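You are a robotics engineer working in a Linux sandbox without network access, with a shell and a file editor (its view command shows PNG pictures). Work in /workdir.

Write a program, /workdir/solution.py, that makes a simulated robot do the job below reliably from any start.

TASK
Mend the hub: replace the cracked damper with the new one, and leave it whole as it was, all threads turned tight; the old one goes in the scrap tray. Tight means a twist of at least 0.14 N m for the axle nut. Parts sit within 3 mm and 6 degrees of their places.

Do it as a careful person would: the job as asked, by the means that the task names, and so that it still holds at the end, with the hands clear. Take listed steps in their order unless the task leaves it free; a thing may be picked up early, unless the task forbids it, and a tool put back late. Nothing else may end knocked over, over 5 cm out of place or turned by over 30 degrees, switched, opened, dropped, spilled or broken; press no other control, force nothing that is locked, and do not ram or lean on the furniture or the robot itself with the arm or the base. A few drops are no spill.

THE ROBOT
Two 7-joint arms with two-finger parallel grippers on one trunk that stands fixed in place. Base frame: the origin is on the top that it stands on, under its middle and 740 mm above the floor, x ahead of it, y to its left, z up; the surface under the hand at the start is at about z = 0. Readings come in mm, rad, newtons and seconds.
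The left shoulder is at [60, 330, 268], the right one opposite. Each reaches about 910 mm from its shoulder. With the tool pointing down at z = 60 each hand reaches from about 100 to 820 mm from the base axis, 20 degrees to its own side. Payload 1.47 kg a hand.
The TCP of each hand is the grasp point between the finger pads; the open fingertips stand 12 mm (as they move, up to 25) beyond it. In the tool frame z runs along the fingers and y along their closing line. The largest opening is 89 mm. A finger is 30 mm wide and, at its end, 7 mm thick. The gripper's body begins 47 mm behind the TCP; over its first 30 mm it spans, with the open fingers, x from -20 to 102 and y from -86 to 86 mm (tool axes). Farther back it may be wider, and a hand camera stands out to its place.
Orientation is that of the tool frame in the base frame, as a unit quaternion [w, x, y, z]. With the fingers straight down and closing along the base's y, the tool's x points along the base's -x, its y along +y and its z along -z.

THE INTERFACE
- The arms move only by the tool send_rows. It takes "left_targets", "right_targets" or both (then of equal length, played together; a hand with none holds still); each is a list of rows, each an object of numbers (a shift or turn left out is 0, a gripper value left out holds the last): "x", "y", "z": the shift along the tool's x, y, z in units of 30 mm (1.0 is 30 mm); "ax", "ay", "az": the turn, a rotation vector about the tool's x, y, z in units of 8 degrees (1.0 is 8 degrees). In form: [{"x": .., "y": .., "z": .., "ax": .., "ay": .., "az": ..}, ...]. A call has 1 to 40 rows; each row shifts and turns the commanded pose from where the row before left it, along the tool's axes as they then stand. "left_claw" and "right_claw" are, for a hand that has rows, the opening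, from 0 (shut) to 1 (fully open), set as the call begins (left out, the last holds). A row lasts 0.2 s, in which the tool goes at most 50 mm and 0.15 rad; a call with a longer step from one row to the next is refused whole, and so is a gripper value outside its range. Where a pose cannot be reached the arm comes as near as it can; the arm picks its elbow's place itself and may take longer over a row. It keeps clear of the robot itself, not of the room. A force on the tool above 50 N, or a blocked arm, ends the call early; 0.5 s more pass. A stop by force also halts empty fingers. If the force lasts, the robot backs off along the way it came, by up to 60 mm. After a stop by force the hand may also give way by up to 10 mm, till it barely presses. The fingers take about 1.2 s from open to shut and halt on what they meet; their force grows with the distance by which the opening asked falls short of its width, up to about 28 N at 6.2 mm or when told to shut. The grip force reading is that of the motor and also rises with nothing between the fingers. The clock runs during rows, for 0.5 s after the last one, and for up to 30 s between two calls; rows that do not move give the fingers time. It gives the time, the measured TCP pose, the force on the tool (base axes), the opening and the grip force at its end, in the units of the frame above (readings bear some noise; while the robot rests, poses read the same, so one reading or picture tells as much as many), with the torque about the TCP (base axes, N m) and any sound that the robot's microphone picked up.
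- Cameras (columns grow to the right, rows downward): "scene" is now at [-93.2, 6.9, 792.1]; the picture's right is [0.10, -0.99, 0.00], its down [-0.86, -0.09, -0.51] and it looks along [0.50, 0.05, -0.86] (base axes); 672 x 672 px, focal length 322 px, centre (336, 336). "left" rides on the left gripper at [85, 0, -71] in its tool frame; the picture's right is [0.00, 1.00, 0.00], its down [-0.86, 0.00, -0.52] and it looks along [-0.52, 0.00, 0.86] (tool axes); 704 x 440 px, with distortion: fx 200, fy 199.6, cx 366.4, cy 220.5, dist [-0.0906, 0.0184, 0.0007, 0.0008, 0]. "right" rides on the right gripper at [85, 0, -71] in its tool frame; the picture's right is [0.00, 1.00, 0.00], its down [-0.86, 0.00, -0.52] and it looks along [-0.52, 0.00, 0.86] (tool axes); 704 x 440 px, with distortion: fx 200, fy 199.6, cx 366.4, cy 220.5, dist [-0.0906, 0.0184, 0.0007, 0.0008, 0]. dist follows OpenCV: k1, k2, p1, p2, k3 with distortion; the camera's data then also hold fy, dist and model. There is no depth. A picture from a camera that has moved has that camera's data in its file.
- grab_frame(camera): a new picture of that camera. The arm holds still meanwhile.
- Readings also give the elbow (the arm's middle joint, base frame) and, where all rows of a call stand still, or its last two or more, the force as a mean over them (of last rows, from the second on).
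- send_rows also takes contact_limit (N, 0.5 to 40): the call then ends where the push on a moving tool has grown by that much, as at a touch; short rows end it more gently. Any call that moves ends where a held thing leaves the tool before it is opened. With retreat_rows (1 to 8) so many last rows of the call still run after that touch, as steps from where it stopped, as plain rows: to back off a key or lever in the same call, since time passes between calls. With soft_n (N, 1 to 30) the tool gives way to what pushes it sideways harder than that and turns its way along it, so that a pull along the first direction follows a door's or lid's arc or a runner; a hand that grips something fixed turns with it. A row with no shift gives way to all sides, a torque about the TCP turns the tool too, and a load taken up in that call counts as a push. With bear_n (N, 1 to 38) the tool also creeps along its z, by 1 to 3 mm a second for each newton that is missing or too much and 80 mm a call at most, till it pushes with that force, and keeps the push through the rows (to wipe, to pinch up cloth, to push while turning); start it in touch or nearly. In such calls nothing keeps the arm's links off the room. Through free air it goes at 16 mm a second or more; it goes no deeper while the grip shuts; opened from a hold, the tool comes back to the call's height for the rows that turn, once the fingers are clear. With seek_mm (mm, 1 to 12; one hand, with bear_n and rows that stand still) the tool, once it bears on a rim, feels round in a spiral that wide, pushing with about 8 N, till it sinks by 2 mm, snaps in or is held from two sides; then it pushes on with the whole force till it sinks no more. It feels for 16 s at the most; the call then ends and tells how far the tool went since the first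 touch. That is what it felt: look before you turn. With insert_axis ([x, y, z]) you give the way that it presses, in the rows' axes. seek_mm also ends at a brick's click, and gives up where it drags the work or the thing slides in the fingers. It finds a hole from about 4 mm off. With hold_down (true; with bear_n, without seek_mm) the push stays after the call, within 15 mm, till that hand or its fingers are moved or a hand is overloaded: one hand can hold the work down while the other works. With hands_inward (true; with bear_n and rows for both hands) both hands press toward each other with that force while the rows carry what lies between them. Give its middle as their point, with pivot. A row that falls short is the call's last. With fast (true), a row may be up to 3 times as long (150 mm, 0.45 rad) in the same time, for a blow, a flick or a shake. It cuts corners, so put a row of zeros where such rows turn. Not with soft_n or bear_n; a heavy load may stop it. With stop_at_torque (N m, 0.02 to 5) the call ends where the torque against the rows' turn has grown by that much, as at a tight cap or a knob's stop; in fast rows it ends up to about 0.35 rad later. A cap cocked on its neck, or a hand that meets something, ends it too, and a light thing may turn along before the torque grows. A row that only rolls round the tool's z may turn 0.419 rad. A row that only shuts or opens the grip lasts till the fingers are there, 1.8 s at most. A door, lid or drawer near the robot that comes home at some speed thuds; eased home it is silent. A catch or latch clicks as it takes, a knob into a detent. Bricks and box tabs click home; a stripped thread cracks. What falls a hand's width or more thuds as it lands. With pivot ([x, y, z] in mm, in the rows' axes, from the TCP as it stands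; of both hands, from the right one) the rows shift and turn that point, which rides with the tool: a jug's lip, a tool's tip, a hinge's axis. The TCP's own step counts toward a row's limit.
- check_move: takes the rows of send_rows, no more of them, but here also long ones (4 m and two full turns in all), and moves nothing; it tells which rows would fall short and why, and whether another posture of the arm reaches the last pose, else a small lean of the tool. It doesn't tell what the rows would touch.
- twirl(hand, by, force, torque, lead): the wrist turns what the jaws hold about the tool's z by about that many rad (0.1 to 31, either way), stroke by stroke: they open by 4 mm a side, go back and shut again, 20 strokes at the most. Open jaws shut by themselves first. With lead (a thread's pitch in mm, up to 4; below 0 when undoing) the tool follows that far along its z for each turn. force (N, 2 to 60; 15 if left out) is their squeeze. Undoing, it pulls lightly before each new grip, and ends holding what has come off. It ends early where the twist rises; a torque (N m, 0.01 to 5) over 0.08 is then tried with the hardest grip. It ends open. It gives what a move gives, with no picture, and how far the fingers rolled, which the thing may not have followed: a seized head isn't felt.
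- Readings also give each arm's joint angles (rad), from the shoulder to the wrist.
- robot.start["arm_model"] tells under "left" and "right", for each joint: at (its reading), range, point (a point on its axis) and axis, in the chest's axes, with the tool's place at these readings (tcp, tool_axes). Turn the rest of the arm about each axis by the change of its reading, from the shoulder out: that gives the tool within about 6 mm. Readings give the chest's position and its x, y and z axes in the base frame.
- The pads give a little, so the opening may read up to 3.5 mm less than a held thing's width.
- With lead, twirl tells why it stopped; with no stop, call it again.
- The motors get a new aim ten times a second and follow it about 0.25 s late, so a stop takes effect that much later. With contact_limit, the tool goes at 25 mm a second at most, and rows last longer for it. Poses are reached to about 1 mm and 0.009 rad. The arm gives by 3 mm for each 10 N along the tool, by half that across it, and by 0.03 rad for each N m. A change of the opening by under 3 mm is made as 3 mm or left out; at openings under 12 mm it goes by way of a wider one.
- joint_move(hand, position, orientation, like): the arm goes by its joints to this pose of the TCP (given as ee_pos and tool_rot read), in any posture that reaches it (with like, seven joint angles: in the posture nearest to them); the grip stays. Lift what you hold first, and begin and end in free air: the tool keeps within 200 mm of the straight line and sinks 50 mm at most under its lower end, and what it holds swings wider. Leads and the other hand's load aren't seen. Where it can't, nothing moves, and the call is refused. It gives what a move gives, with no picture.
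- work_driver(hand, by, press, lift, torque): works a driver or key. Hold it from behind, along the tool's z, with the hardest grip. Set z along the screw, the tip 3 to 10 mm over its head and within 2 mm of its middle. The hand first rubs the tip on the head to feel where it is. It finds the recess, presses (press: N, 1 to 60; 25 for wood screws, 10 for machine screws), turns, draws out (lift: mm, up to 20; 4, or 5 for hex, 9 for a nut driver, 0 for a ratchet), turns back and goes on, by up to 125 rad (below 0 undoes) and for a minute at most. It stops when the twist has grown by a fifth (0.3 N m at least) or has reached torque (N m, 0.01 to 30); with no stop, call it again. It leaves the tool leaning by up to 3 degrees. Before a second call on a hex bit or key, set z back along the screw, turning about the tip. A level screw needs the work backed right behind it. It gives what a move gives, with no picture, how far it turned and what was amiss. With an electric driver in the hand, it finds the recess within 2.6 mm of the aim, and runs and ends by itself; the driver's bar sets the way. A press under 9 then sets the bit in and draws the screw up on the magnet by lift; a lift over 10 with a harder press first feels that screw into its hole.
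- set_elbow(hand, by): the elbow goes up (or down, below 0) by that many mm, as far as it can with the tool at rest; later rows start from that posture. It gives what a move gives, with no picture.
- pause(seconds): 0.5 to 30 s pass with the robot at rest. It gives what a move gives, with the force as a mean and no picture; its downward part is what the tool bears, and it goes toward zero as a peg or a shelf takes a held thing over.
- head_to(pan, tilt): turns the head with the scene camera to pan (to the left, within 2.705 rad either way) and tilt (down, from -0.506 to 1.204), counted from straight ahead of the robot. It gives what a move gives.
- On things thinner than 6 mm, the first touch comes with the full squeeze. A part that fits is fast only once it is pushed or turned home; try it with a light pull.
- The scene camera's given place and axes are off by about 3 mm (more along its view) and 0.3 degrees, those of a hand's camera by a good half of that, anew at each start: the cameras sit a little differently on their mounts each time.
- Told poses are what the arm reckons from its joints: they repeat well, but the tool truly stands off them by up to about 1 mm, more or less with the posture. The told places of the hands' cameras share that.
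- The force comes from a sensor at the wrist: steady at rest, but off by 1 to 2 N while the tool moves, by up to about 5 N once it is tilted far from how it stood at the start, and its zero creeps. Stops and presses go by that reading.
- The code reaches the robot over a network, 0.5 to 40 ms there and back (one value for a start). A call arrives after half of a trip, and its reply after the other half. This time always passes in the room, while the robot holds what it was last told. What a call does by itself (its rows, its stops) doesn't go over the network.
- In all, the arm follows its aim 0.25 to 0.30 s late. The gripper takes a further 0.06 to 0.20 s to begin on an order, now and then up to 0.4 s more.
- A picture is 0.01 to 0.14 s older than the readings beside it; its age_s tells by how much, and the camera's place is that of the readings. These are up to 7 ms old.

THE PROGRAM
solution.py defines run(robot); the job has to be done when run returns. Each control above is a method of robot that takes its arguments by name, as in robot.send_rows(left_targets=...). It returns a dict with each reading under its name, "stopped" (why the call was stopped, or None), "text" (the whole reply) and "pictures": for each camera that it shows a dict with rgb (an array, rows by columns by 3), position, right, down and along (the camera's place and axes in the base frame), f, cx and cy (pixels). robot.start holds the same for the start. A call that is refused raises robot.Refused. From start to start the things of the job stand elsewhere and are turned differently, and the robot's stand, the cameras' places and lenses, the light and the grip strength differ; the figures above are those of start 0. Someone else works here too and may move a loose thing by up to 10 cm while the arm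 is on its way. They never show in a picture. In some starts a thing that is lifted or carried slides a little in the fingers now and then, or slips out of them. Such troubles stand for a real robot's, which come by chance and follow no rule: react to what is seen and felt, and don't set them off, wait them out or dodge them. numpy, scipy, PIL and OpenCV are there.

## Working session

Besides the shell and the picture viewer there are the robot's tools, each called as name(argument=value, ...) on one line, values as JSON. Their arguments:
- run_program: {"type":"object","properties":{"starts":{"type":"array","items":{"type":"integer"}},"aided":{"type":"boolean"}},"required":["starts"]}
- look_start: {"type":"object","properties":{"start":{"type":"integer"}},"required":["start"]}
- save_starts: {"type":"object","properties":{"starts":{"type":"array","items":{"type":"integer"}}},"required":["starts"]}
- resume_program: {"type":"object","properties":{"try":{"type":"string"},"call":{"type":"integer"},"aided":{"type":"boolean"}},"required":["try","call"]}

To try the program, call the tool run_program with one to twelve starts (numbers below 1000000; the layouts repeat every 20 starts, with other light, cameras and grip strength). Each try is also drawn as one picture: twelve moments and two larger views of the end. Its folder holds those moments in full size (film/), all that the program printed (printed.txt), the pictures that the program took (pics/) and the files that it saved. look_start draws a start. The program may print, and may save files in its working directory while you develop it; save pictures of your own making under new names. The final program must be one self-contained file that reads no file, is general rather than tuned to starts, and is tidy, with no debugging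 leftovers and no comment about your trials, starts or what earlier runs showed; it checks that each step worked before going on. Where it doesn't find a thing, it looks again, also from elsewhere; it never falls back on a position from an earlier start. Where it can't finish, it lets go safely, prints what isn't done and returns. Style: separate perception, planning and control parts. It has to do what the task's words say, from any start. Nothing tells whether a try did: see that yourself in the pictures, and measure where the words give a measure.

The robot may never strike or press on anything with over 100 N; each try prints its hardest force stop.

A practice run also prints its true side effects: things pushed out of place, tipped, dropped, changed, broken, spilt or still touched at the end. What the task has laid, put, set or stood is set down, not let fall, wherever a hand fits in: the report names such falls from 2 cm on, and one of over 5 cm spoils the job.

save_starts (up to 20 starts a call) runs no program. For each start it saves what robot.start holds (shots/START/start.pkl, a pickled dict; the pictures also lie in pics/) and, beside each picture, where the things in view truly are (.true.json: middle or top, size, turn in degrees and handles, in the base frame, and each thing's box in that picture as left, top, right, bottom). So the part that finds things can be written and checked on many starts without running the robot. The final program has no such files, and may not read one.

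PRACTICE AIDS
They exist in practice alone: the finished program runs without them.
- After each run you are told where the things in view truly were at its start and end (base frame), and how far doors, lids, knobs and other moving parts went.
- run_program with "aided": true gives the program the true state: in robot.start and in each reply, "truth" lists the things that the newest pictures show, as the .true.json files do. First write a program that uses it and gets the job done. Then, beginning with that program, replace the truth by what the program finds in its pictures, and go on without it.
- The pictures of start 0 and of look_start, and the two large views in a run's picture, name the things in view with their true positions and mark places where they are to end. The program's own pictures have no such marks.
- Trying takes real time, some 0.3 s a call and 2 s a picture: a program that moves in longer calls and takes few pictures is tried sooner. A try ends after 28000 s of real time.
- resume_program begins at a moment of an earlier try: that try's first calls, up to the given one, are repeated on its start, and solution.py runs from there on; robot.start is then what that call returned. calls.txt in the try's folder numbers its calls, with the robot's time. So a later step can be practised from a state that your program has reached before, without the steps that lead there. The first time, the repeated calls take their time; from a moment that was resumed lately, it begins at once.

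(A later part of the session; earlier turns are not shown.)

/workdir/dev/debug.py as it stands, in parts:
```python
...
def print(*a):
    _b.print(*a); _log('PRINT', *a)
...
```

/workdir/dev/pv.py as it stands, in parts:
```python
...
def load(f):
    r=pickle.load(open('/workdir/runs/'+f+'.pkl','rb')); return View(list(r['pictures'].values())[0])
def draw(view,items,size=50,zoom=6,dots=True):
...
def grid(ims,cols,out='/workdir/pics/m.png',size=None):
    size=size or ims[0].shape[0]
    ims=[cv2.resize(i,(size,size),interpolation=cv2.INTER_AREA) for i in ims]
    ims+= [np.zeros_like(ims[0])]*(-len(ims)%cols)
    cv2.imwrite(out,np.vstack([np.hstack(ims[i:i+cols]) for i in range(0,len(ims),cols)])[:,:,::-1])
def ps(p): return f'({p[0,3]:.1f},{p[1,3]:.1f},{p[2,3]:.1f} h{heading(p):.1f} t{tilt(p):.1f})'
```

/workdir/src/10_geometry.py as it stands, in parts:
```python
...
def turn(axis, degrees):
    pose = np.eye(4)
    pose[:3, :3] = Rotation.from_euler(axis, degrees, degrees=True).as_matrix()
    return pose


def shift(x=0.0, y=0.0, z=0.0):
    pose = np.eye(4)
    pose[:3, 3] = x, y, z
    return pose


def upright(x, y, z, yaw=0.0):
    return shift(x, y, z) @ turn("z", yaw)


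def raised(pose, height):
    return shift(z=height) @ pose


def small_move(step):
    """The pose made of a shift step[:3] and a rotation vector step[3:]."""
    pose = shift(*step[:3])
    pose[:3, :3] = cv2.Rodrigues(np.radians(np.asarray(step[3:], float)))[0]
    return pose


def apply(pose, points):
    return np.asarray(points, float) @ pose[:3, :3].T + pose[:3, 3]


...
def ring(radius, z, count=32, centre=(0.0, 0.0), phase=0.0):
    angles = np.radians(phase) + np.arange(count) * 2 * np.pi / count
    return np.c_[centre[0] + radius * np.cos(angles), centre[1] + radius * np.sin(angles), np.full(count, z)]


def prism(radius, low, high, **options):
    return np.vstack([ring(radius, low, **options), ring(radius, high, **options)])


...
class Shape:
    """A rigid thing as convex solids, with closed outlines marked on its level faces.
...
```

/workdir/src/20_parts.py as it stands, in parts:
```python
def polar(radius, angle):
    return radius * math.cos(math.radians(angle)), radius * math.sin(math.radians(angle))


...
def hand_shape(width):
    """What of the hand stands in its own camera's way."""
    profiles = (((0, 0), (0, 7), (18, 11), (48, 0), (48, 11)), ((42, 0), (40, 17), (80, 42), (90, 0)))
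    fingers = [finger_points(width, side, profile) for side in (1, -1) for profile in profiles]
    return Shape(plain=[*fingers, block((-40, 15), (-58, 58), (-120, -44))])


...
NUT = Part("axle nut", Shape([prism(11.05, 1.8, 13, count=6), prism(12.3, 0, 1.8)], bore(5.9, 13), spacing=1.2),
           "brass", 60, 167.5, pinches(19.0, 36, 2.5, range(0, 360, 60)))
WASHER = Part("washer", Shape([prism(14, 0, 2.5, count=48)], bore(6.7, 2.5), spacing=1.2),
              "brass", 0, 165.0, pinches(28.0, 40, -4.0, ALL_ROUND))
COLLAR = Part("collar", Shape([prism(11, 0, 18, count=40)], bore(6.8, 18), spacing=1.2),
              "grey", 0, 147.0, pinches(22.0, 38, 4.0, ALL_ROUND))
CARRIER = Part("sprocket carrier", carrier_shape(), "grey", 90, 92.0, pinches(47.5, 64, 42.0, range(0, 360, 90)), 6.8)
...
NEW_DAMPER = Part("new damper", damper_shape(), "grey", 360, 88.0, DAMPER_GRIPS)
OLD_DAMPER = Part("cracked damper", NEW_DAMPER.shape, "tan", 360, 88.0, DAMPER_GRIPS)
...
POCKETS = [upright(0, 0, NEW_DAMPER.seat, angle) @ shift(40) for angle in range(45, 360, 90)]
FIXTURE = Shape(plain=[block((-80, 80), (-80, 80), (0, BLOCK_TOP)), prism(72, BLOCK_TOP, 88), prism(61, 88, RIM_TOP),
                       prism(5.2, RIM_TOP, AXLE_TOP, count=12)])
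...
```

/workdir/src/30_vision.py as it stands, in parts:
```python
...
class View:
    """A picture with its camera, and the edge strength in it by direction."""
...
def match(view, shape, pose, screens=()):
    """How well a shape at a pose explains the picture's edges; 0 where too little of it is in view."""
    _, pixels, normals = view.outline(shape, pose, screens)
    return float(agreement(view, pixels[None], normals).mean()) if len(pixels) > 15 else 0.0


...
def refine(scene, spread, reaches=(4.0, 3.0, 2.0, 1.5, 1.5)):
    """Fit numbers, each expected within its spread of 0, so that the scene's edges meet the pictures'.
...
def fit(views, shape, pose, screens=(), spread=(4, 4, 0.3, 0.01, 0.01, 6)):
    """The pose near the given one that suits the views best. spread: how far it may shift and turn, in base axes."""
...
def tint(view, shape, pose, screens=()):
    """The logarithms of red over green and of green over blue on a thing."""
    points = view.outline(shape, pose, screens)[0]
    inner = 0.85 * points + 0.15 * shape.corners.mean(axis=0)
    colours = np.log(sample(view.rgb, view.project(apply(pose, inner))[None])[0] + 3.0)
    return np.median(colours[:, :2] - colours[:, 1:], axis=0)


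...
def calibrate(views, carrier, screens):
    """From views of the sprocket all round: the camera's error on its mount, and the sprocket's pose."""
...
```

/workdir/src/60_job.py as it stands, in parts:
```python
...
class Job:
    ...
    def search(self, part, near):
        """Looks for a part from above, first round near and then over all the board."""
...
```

```bash
cd /workdir && for s in 1 3 5; do grep -v '   \. ' runs/012_start$s/log.txt | sed -n '/take off the nut/,$p' | grep -v look | head -5| cut -c1-200; done; for s in 10 14; do grep -v '   \. ' runs/012_start$s/log.txt | sed -n '/cracked damper in the tray/,$p' | head -9| cut -c1-200; done;  sed -n '/cracked damper in the tray/,$p' runs/012_start12/log.txt | tail -22 | cut -c1-260
```

```text
[45] ===== take off the nut
[45] plan (234.5,-204.2,167.5 h0.2 t0.0) ('right', '(234.5,-204.2,195.1 h60.2 t0.0)', '(375.2,-306.5,39.6 h90.2 t0.0)', 0.94)
[47] find axle nut near (234.5,-204.2,167.5 h0.2 t0.0) 14.0 -> None  TRUE 234,-205,167 h-90 t0
[53] find axle nut near (234.5,-204.2,12.0 h0.0 t0.0) 220 -> None  TRUE 234,-205,167 h-90 t0
[60] find axle nut near (214.9,-324.3,12.0 h0.0 t0.0) 220 -> None  TRUE 234,-205,167 h-90 t0
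[45] ===== take off the nut
[45] plan (233.5,-204.4,167.5 h0.1 t0.0) ('right', '(233.5,-204.4,195.1 h60.1 t0.0)', '(374.0,-306.9,39.6 h90.1 t0.0)', 0.94)
[47] find axle nut near (233.5,-204.4,167.5 h0.1 t0.0) 14.0 -> None  TRUE 234,-205,167 h-90 t0
[53] find axle nut near (233.5,-204.4,12.0 h0.0 t0.0) 220 -> None  TRUE 234,-205,167 h-90 t0
[62] find axle nut near (213.7,-324.4,12.0 h0.0 t0.0) 220 -> None  TRUE 234,-205,167 h-90 t0
[43] ===== take off the nut
[43] plan (283.8,-155.1,167.5 h0.1 t0.0) ('right', '(283.8,-155.1,195.1 h60.1 t0.0)', '(424.3,-257.5,39.6 h90.1 t0.0)', 0.92)
[45] find axle nut near (283.8,-155.1,167.5 h0.1 t0.0) 14.0 -> None  TRUE 284,-155,167 h-90 t0
[50] find axle nut near (283.8,-155.1,12.0 h0.0 t0.0) 220 -> None  TRUE 284,-155,167 h-90 t0
[56] find axle nut near (264.1,-275.2,12.0 h0.0 t0.0) 220 -> None  TRUE 284,-155,167 h-90 t0
[308] ===== put the cracked damper in the tray
[313] look 25 left (269.9,243.9,225.2 h-30.1 t0.2)
[313] find scrap tray near (305.1,224.5,12.0 h0.0 t0.0) 220 -> (323.7,276.6,11.8 h0.2 t0.0) m 0.77 tint [0.86 0.06] TRUE 322,275,12 h-90 t0
[316] look 26 left (234.4,148.4,224.8 h-60.1 t0.3)
[316] find new damper near (254.7,114.6,12.0 h0.0 t0.0) 220 -> (274.3,111.4,12.1 h-130.1 t0.0) m 0.58 tint [-0.01 -0.02] TRUE 275,111,12 h-131 t0
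[319] look 27 left (198.8,21.6,224.8 h-65.8 t0.3)
[319] plan (205.9,-83.5,88.0 h-135.2 t0.0) ('left', '(195.9,-93.4,122.3 h-135.2 t0.0)', '(323.7,266.6,50.1 h-89.8 t0.0)', 2.15)
[322] look 28 left (196.2,-93.4,168.1 h-135.2 t0.1)
[322] find cracked damper near (205.9,-83.5,88.0 h-135.2 t0.0) 14.0 -> None  TRUE 206,-83,88 h-135 t0
[307] ===== put the cracked damper in the tray
[314] look 25 left (319.0,144.4,224.9 h-30.2 t0.3)
[314] find scrap tray near (354.3,124.2,12.0 h0.0 t0.0) 220 -> (372.9,175.9,11.8 h0.1 t0.0) m 0.76 tint [0.93 0.11] TRUE 372,175,12 h-90 t0
[317] look 26 left (282.7,48.7,225.1 h-60.2 t0.3)
[317] find new damper near (304.0,14.3,12.0 h0.0 t0.0) 220 -> (366.4,27.4,12.2 h-6.2 t0.0) m 0.73 tint [0.02 0.02] TRUE 366,28,12 h-7 t0
[319] look 27 left (247.9,-78.4,225.2 h-65.4 t0.3)
[319] plan (255.1,-183.8,88.0 h-135.2 t0.0) ('left', '(245.2,-193.7,122.3 h-135.2 t0.0)', '(372.9,165.9,50.1 h-89.9 t0.0)', 2.18)
[324] look 28 left (245.0,-194.0,167.2 h-135.2 t0.2)
[324] find cracked damper near (255.1,-183.8,88.0 h-135.2 t0.0) 14.0 -> None  TRUE 256,-183,88 h-135 t0
[316] look 27 left (202.1,-27.0,225.7 h-68.4 t0.1)
[316] plan (205.5,-134.0,88.0 h-135.0 t0.0) ('right', '(195.6,-143.9,122.3 h45.0 t0.0)', '(249.2,125.2,50.0 h90.4 t0.0)', 2.14)
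[319]    . send_ l 12  (319.7,400.9,329.1 h-45.0 t0.2) F [0.3, -0.3, 0.5] Tz 0.01 w 88.9 j7 -0.6 elb [-97, 441, 495]  
[321]    . send_ r 8 {'right_claw': 0.9101123595505618} (195.4,-143.7,167.1 h44.8 t0.1) F [0.6, -0.4, -0.3] Tz -0.01 w 81.2 j7 0.4 elb [19, -523, 491]  
[321] look 28 right (195.9,-144.6,167.2 h44.8 t0.1)
[321] find cracked damper near (205.5,-134.0,88.0 h-135.0 t0.0) 14.0 -> (205.7,-135.6,88.0 h-135.9 t0.0) m 0.54 tint [0.24 0.28] TRUE 206,-133,88 h-135 t0
[322]    . send_ r 1  (195.8,-144.9,159.6 h44.3 t0.3) F [0.5, 0.0, -0.3] Tz 0.0 w 81.2 j7 0.4 elb [17, -521, 492]  
[324]    . send_ r 8 {'contact_limit': 6} (195.6,-144.8,122.7 h44.3 t0.1) F [0.4, 0.0, -0.1] Tz 0.0 w 81.2 j7 0.4 elb [21, -504, 507]  
[326]    . send_ r 1 {'right_claw': 0.0} (195.4,-144.3,123.9 h44.0 t0.3) F [-2.4, 1.5, 2.6] Tz 0.08 w 70.0 j7 0.4 elb [20, -505, 506]  
[328]    . send_ r 5  (195.6,-144.4,160.5 h44.0 t0.4) F [0.7, -0.3, -0.7] Tz -0.01 w 70.0 j7 0.4 elb [19, -520, 493]  
[329]    . send_ r 20  (200.1,-124.0,235.4 h47.5 t0.3) F [0.1, -0.4, -0.5] Tz 0.01 w 30.8 j7 0.4 elb [30, -514, 500] STOP stopped in row 5 (right hand): the held thing left the tool; the commanded pose is now the 
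[329] PRINT Trying again: the cracked damper slipped out of the fingers.
[332]    . pause r 0 {'seconds': 2} (200.2,-124.0,235.3 h47.5 t0.4) F [0.4, -0.4, -0.5] Tz 0.01 w 0.0 j7 0.4 elb [30, -513, 500]  
[332] look 29 right (200.7,-124.9,235.4 h47.5 t0.4)
[332] after mishap TRUE 225,-147,98 h-26 t18
[333]    . send_ r 1  (200.2,-124.0,279.7 h47.5 t0.3) F [0.0, -0.3, -0.1] Tz 0.01 w 0.0 j7 0.4 elb [28, -512, 501]  
[333] look 30 right (200.7,-124.9,279.8 h47.5 t0.3)
[333] after mishap TRUE 225,-147,98 h-26 t18
[333] PRINT Stopped: no recovery. Not done: put the cracked damper in the tray; fit the new damper; refit the sprocket carrier; refit the collar; refit the washer; refit the nut; tighten the nut.
[335]    . send_ r 8  (319.0,-399.2,329.5 h45.0 t0.4) F [0.4, -0.1, -0.4] Tz 0.0 w 0.0 j7 -0.2 elb [-29, -572, 416]  
[336]    . send_ l 2  (319.8,400.8,329.2 h-45.0 t0.1) F [0.1, 0.0, 0.0] Tz 0.0 w 88.9 j7 -0.6 elb [-96, 441, 496]  
[336] real seconds 462
```

```bash
cd /workdir && cat >> dev/pv.py <<'E'
def rv(run,n):
    d=pickle.load(open(glob.glob(f'/workdir/runs/{run}')[0]+f'/v{n:03d}.pkl','rb'))
    v=View(d['picture'],d['bias'],d['mount'],[(hand_shape(d['width']),d['tool'])]); v.d=d; v.tool=d['tool']
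    v.truth=[t for t in d['truth'] if 'centre' in t]; return v
def T(v,name,near=None):
    ts=[t for t in v.truth if t['name']==name]
    if not ts: return None
    t=ts[0] if near is None else min(ts,key=lambda t:np.linalg.norm(np.array(t['centre'])-near[:3,3]))
    return upright(t['centre'][0],t['centre'][1],t['foot_top_z'][0],t['yaw'])
E
cat > dev/t9.py <<'E'
exec(open('/workdir/dev/pv.py').read())
ims=[]
for run,n in [('011_start0',13),('012_start1',12),('012_start3',12),('012_start5',12),('011_start0',14),('012_start10',14)]:
    v=rv(run,n); p=T(v,'axle nut'); 
    if p[2,3]>160: p[2,3]=167.5
    print(run,ps(p),match(v,NUT.shape,p))
    ims+=[draw(v,[(NUT.shape,p)],32,6,False),draw(v,[(NUT.shape,p)],32,6)]
grid(ims,4)
E
python3 dev/t9.py
```

```text
011_start0 (284.0,-105.0,167.5 h-90.0 t0.0) 0.4524068590388289
012_start1 (234.0,-205.0,167.5 h-90.0 t0.0) 0.5396431461045025
012_start3 (234.0,-205.0,167.5 h-90.0 t0.0) 0.4332694077827469
012_start5 (284.0,-155.0,167.5 h-90.0 t0.0) 0.4407550050567212
011_start0 (424.0,-208.0,33.0 h-150.0 t0.0) 0.15690855948557988
012_start10 (374.0,-158.0,35.0 h150.0 t0.0) 0.4951613936037167
```

View /workdir/pics/m.png

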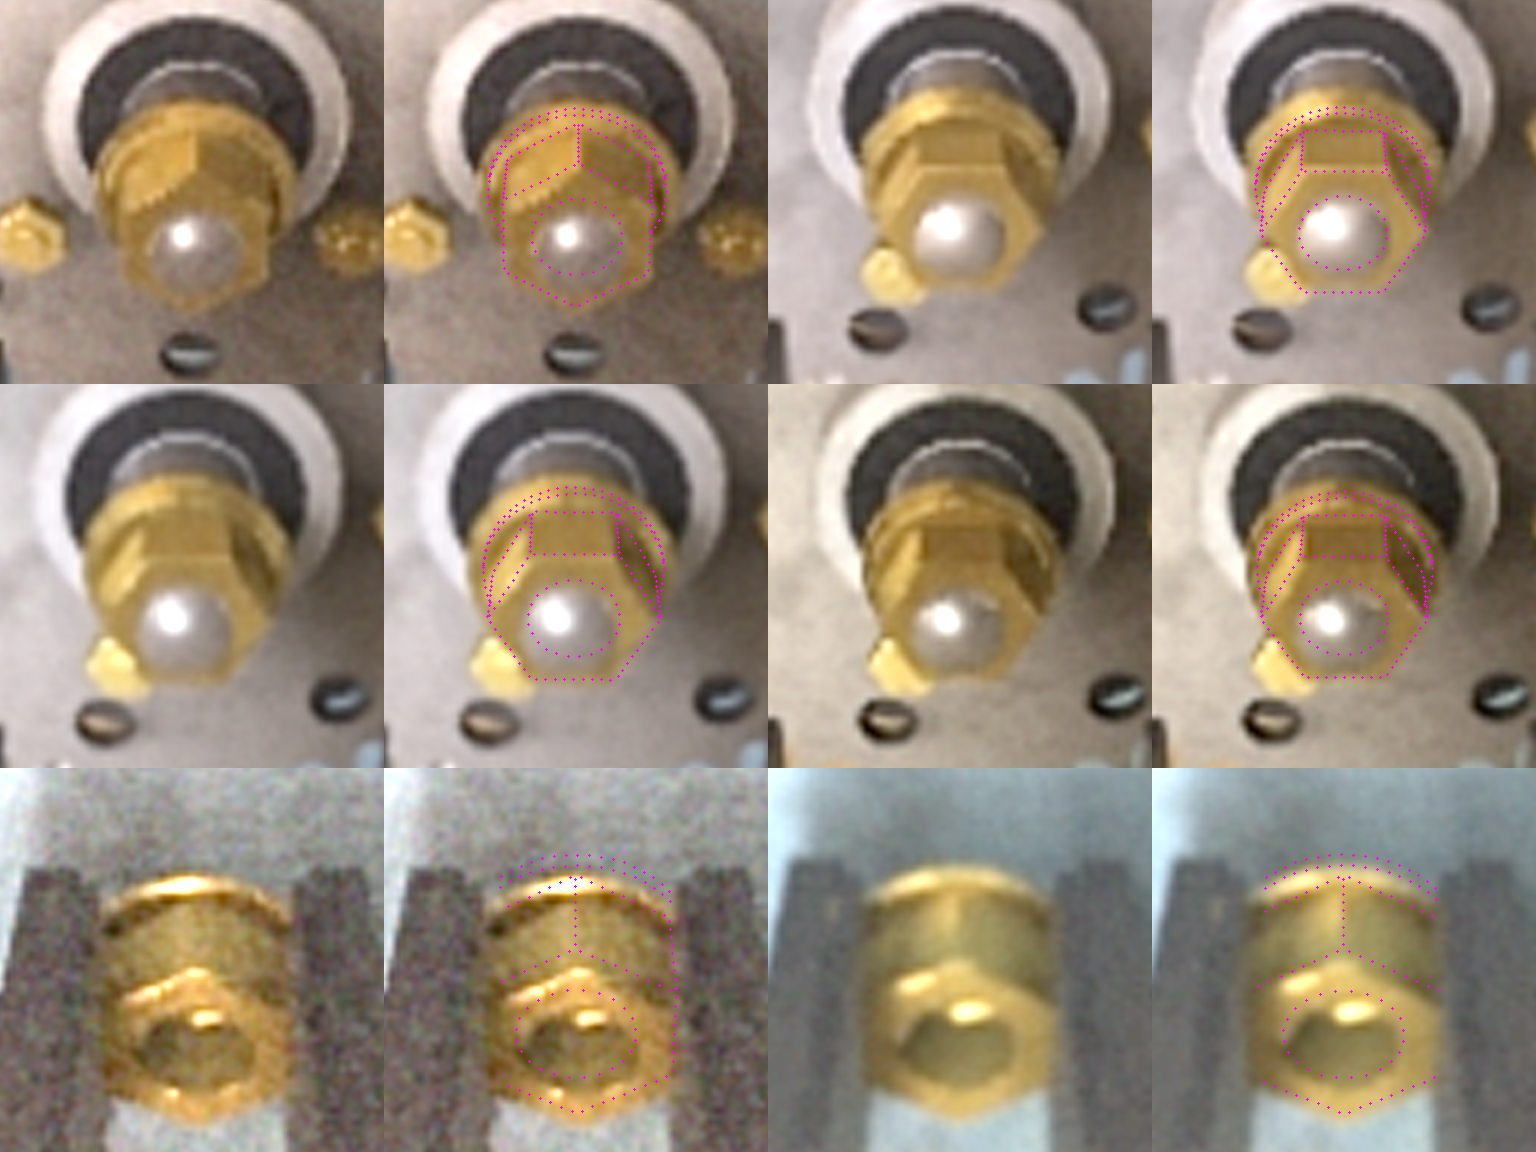

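```bash
cd /workdir && cat > dev/t10.py <<'E'
exec(open('/workdir/dev/pv.py').read())
# implied height error of each part, from single views against the truth
names={'axle nut':NUT,'axle washer':WASHER,'axle collar':COLLAR,'sprocket carrier':CARRIER,'cracked damper':OLD_DAMPER,'damper':NEW_DAMPER}
import re,collections
res=collections.defaultdict(list)
for run in sorted(glob.glob('/workdir/runs/01[12]_*')):
    r=run.split('/')[-1]; L=open(run+'/log.txt').read().split('\n')
    cal=[l for l in L if 'calib' in l][0]; hx,hy=map(float,re.search(r'\((-?[\d.]+),(-?[\d.]+)',cal).groups()); tx,ty=map(float,re.search(r'TRUE (-?\d+),(-?\d+)',cal).groups())
    off=shift(hx-tx,hy-ty); n=None
    for l in L:
        m=re.search(r'look (\d+)',l)
        if m: n=int(m.group(1))
        m=re.search(r'(find|held) (.*?) (near|exp) .* -> \((.*?),(.*?),(.*?) h(.*?) t.*TRUE (-?\d+),(-?\d+),(-?\d+)',l)
        if not m or n<12 or ' 220 ' in l: continue
        v=rv(r,n); e=np.array([float(m.group(i)) for i in (4,5,6)]); t=apply(off,[float(m.group(i)) for i in (8,9,10)])
        if m.group(2)=='axle nut' and t[2]==167: t[2]=167.5
        d=t-v.eye; u=d[:2]/np.linalg.norm(d[:2]); rad=(e-t)[:2]@u; tan=(e-t)[:2]@[-u[1],u[0]]
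        k=(-d[2]-10)/np.linalg.norm(d[:2])
        res[m.group(1)+' '+m.group(2)+(' hub' if t[2]>80 else '')].append((rad*k+(e[2]-t[2]),tan,r[9:]+v.d['side'][0]))
for k,v in sorted(res.items()): print(f'{k:28s}',' '.join(f'{c}:{a:.1f}/{b:.1f}' for a,b,c in v))
E
python3 dev/t10.py
cat > dev/t11.py <<'E'
exec(open('/workdir/dev/pv.py').read())
ims=[]
for run,n in [('012_start10',28),('012_start14',28),('012_start12',28),('012_start12',30)]:
    v=rv(run,n); p=T(v,'cracked damper'); hub=T(v,'wheel hub'); hub=upright(*hub[:2,3],0)
    sc=[(FIXTURE,hub)]; q=fit([v],OLD_DAMPER.shape,p,sc)
    print(run,ps(p),ps(q),match(v,OLD_DAMPER.shape,q,sc),tint(v,OLD_DAMPER.shape,q,sc),[tint(v,OLD_DAMPER.shape,hub@k,sc) for k in POCKETS])
    ims+=[draw(v,[(OLD_DAMPER.shape,q,sc)],70,4,False),draw(v,[(OLD_DAMPER.shape,q,sc)],70,4)]
grid(ims,4,size=420)
E
python3 dev/t11.py
```

```text
find axle nut                0r:2.3/-0.5 10r:1.4/0.1 12r:3.1/-0.6 14r:2.2/-0.1
find axle nut hub            0r:1.3/0.1 0r:1.6/-0.0 10r:-0.2/0.0 10r:1.3/-0.3 12r:1.7/0.4 12r:2.0/-0.0 14r:0.9/0.7 14r:2.2/-0.2
find collar                  0r:2.0/0.1 0r:2.0/-0.0 10r:0.2/0.5 12r:0.7/-0.5 14r:1.6/-0.2
find collar hub              0r:0.0/0.0 10r:-1.0/-0.0 12r:-0.1/-0.5 14r:0.2/0.6
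find cracked damper          0l:1.3/0.0
find cracked damper hub      0l:-0.2/0.9 12r:2.8/1.3
find new damper              0r:1.6/0.8
find new damper hub          0r:2.0/0.4
find sprocket carrier        0r:0.4/0.0 0r:0.3/0.3 10r:0.1/-0.6 12r:2.0/0.6 14r:-0.4/-0.3
find sprocket carrier hub    0r:0.5/0.0 0r:-0.2/-0.6 10r:0.3/-0.6 12r:0.9/-0.3 14r:1.6/0.0
find washer                  0r:1.5/-0.2 10r:2.4/-0.6 12r:1.9/-0.1 14r:1.3/0.8
find washer hub              0r:1.2/0.2 10r:0.8/-0.7 12r:0.5/0.0 14r:1.4/0.3
held axle nut                0r:1.8/0.0 10r:0.9/-0.3 12r:1.6/0.2 14r:2.0/-0.0
held collar                  0r:1.9/0.6 10r:2.0/0.1 12r:2.2/-0.5 14r:2.5/-0.3
held collar hub              0r:1.5/0.8
held cracked damper          0l:0.9/-0.4
held new damper hub          0r:2.1/0.5
held sprocket carrier        0r:-0.4/0.1 10r:-0.2/-0.5 12r:1.7/0.4 14r:0.6/0.3
held sprocket carrier hub    0r:-0.1/-0.2
held washer                  0r:0.7/-0.1 10r:1.4/-0.7 12r:2.2/-1.2 14r:1.3/-0.2
012_start10 (206.0,-83.0,88.0 h-135.0 t0.0) (206.2,-82.6,88.1 h-134.6 t0.0) 0.3922703298188438 [0.21 0.28] [array([0.03, 0.04], dtype=float32), array([0.04, 0.02], dtype=float32), array([0.21, 0.28], dtype=float32), array([0.06, 0.04], dtype=float32)]
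012_start14 (256.0,-183.0,88.0 h-135.0 t0.0) (256.8,-183.6,88.2 h-136.3 t0.0) 0.4005971008487899 [0.22 0.33] [array([0.05, 0.07], dtype=float32), array([0.05, 0.07], dtype=float32), array([0.21, 0.34], dtype=float32), array([0.04, 0.09], dtype=float32)]
012_start12 (206.0,-133.0,88.0 h-135.0 t0.0) (205.6,-135.4,88.1 h-135.9 t0.0) 0.48331568181052614 [0.24 0.28] [array([ 0.04, -0.01], dtype=float32), array([ 0.04, -0.01], dtype=float32), array([0.24, 0.28], dtype=float32), array([0.08, 0.04], dtype=float32)]
012_start12 (225.0,-147.0,98.0 h-26.0 t0.0) (227.4,-147.7,98.0 h-24.8 t0.0) 0.2777595285277858 [0.23 0.26] [array([0.04, 0.  ], dtype=float32), array([ 0.03, -0.01], dtype=float32), array([0.05, 0.03], dtype=float32), array([0.11, 0.07], dtype=float32)]
```

View /workdir/pics/m.png

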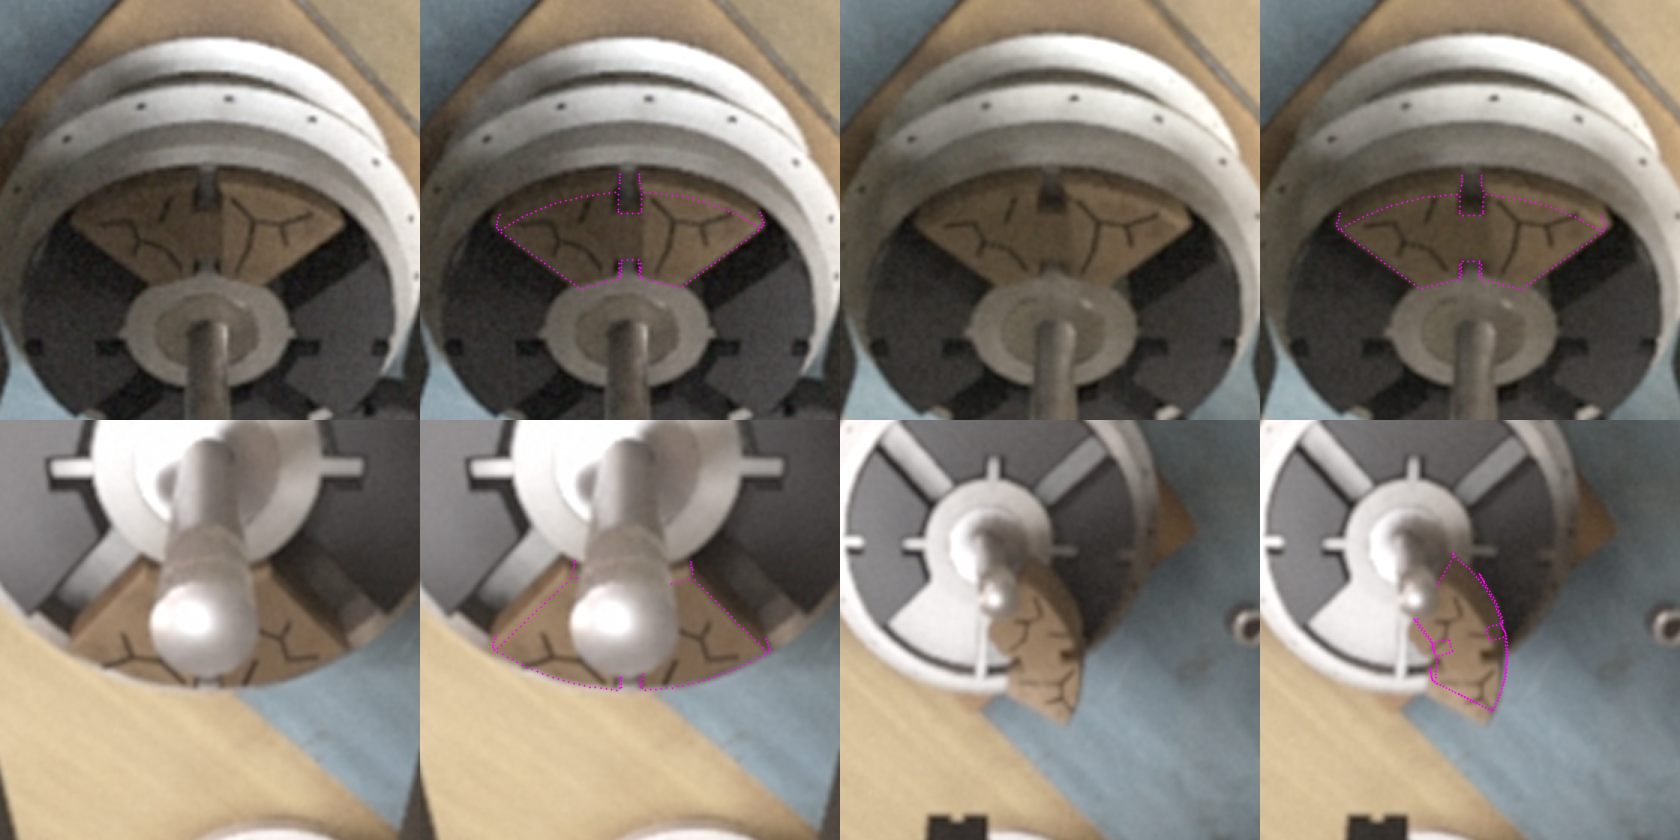

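```bash
cd /workdir && cat > dev/t12.py <<'E'
exec(open('/workdir/dev/pv.py').read())
top=40.0
teeth=[(*polar(r,10*t+a),top) for t in range(36) for a,r in ((-1.5,69.4),(1.5,69.4),(4.3,76.0),(5.7,76.0))]
body=[prism(23.85,top,55,count=32),prism(69.4,top-5,top)]
G={'teeth':Shape([],[(np.array(teeth),1)],body,2.5),
   'holes':Shape([],[(ring(6.5,top,12,polar(57.4,a)),1) for a in range(0,360,45)],body,2.5),
   'bolts':Shape([prism(6.2,top,top+4.7,count=6,centre=polar(40.7,a)) for a in range(45,360,90)],[],body,2.5),
   'bossTop':Shape([],[(ring(23.85,55,64),1)],body,2.),
   'bossLow':Shape([],[(ring(23.85,40,64),1)],body,2.),
   'ring':Shape([],[(ring(18.7,55,64),1)],body,2.)}
out=[]
for run in sorted(glob.glob('/workdir/runs/01[12]_*')):
    r=run.split('/')[-1]; L=open(run+'/log.txt').read().split('\n')
    import re
    idx=[i for i,l in enumerate(L) if 'calib' in l]
    for i in idx:
        ns=[int(re.search(r'look (\d+)',l).group(1)) for l in L[:i] if ' look ' in l][-5:]
        V=[rv(r,n) for n in ns]; hub=T(V[0],'sprocket carrier')@turn('z',90); hub[2,3]=92
        scr=[(p.shape,raised(hub,p.seat-92)) for p in (NUT,WASHER,COLLAR)]
        m,hub=calibrate(V,hub,scr); hub0=hub
        ex=[(NUT.shape,raised(hub,75.5)@turn('z',30),[(FIXTURE,raised(hub,-92))]),(WASHER.shape,raised(hub,73),scr[:1])]
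        def scene(x):
            s=[]; H=hub@upright(x[6],x[7],0,x[8])
            for v in V:
                cam=v.told@m@small_move(x[:6])
                for k,S in enumerate(G.values()):
                    dz=x[9+2*k] if k else 0; sc=1+x[10+2*k]/100
                    s.append((v,cam,S,H@shift(z=dz)@np.diag([sc,sc,1,1]),scr))
                for k,(S,p,sc) in enumerate(ex): s.append((v,cam,S,shift(x[6],x[7],x[21+k])@p,sc))
            return s
        x=refine(scene,[2,2,2,.2,.2,.2,1,1,1]+[2,2]*6+[2,2],(2,1.5,1.5))
        out.append(np.r_[(V[-1].told@m@small_move(x[:6]))[2,3]-(V[-1].told@m)[2,3],x[9:]]); print(r,out[-1],flush=True)
print('camdz',list(G),'nut washer'); print(np.mean(out,0)); print(np.std(out,0))
E
python3 dev/t12.py
```

```text
011_start0 [ 0.02  0.    0.18 -0.18 -0.74 -0.05 -0.65 -0.58 -3.42  0.06  0.32  1.53 -2.19  1.47  0.99]
011_start0 [-0.3   0.   -0.03 -0.09 -1.05  0.77 -0.74 -0.71 -3.48  0.38 -0.05  1.57 -2.47  1.2   0.93]
012_start1 [-0.23  0.   -0.03 -0.08 -1.21  1.4  -1.22 -0.49 -3.19 -0.04 -0.26  1.88 -3.11  1.52  1.1 ]
012_start1 [-0.34  0.   -0.   -0.29 -0.95  0.81 -0.62 -0.68 -2.65 -0.14  0.3   1.45 -2.47  1.15  0.7 ]
012_start10 [ 0.65  0.    0.65 -0.25 -0.38  1.49 -0.74 -0.9  -2.71  0.36  0.67  1.82 -2.16  1.68  1.32]
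012_start10 [ 0.09  0.    0.23 -0.1  -0.9   1.5  -1.16 -0.65 -3.04 -0.08  0.1   1.98 -3.05  1.41  0.54]
012_start12 [ 0.07  0.    0.36 -0.24 -0.97  0.8  -0.83 -1.01 -2.91 -0.07  0.07  1.94 -3.4   0.83  0.54]
012_start12 [-0.01  0.    0.19 -0.2  -1.08  0.9  -0.83 -0.86 -3.    0.54  0.53  1.83 -3.11  1.1   0.57]
012_start14 [-0.12  0.    0.34 -0.3  -0.74  0.59 -0.79 -1.08 -3.17 -0.1   0.19  1.53 -2.72  1.1   0.46]
012_start14 [-0.3   0.   -0.1  -0.23 -1.09  0.08 -0.37 -0.87 -3.14  0.64  0.25  1.54 -2.63  1.06  1.06]
012_start3 [-0.07  0.    0.07 -0.13 -1.01  1.05 -0.84 -0.66 -2.98 -0.06 -0.06  1.65 -2.73  1.52  1.12]
012_start3 [-0.27  0.   -0.07 -0.1  -1.15  0.28 -0.28 -0.45 -3.11  0.41  0.19  1.82 -2.74  1.31  1.35]
012_start5 [ 0.01  0.    0.25 -0.22 -0.88  1.41 -1.12 -0.86 -3.18  0.16  0.2   1.83 -2.76  0.99  0.81]
012_start5 [-0.71  0.   -0.32 -0.18 -1.31 -0.06 -0.32 -0.88 -3.62  0.16 -0.25  1.49 -2.75  0.97  0.84]
camdz ['teeth', 'holes', 'bolts', 'bossTop', 'bossLow', 'ring'] nut washer
[-0.11  0.    0.12 -0.19 -0.96  0.78 -0.75 -0.76 -3.11  0.16  0.16  1.7  -2.74  1.24  0.88]
[0.29 0.   0.23 0.07 0.22 0.54 0.29 0.18 0.26 0.25 0.25 0.18 0.34 0.24 0.28]
```

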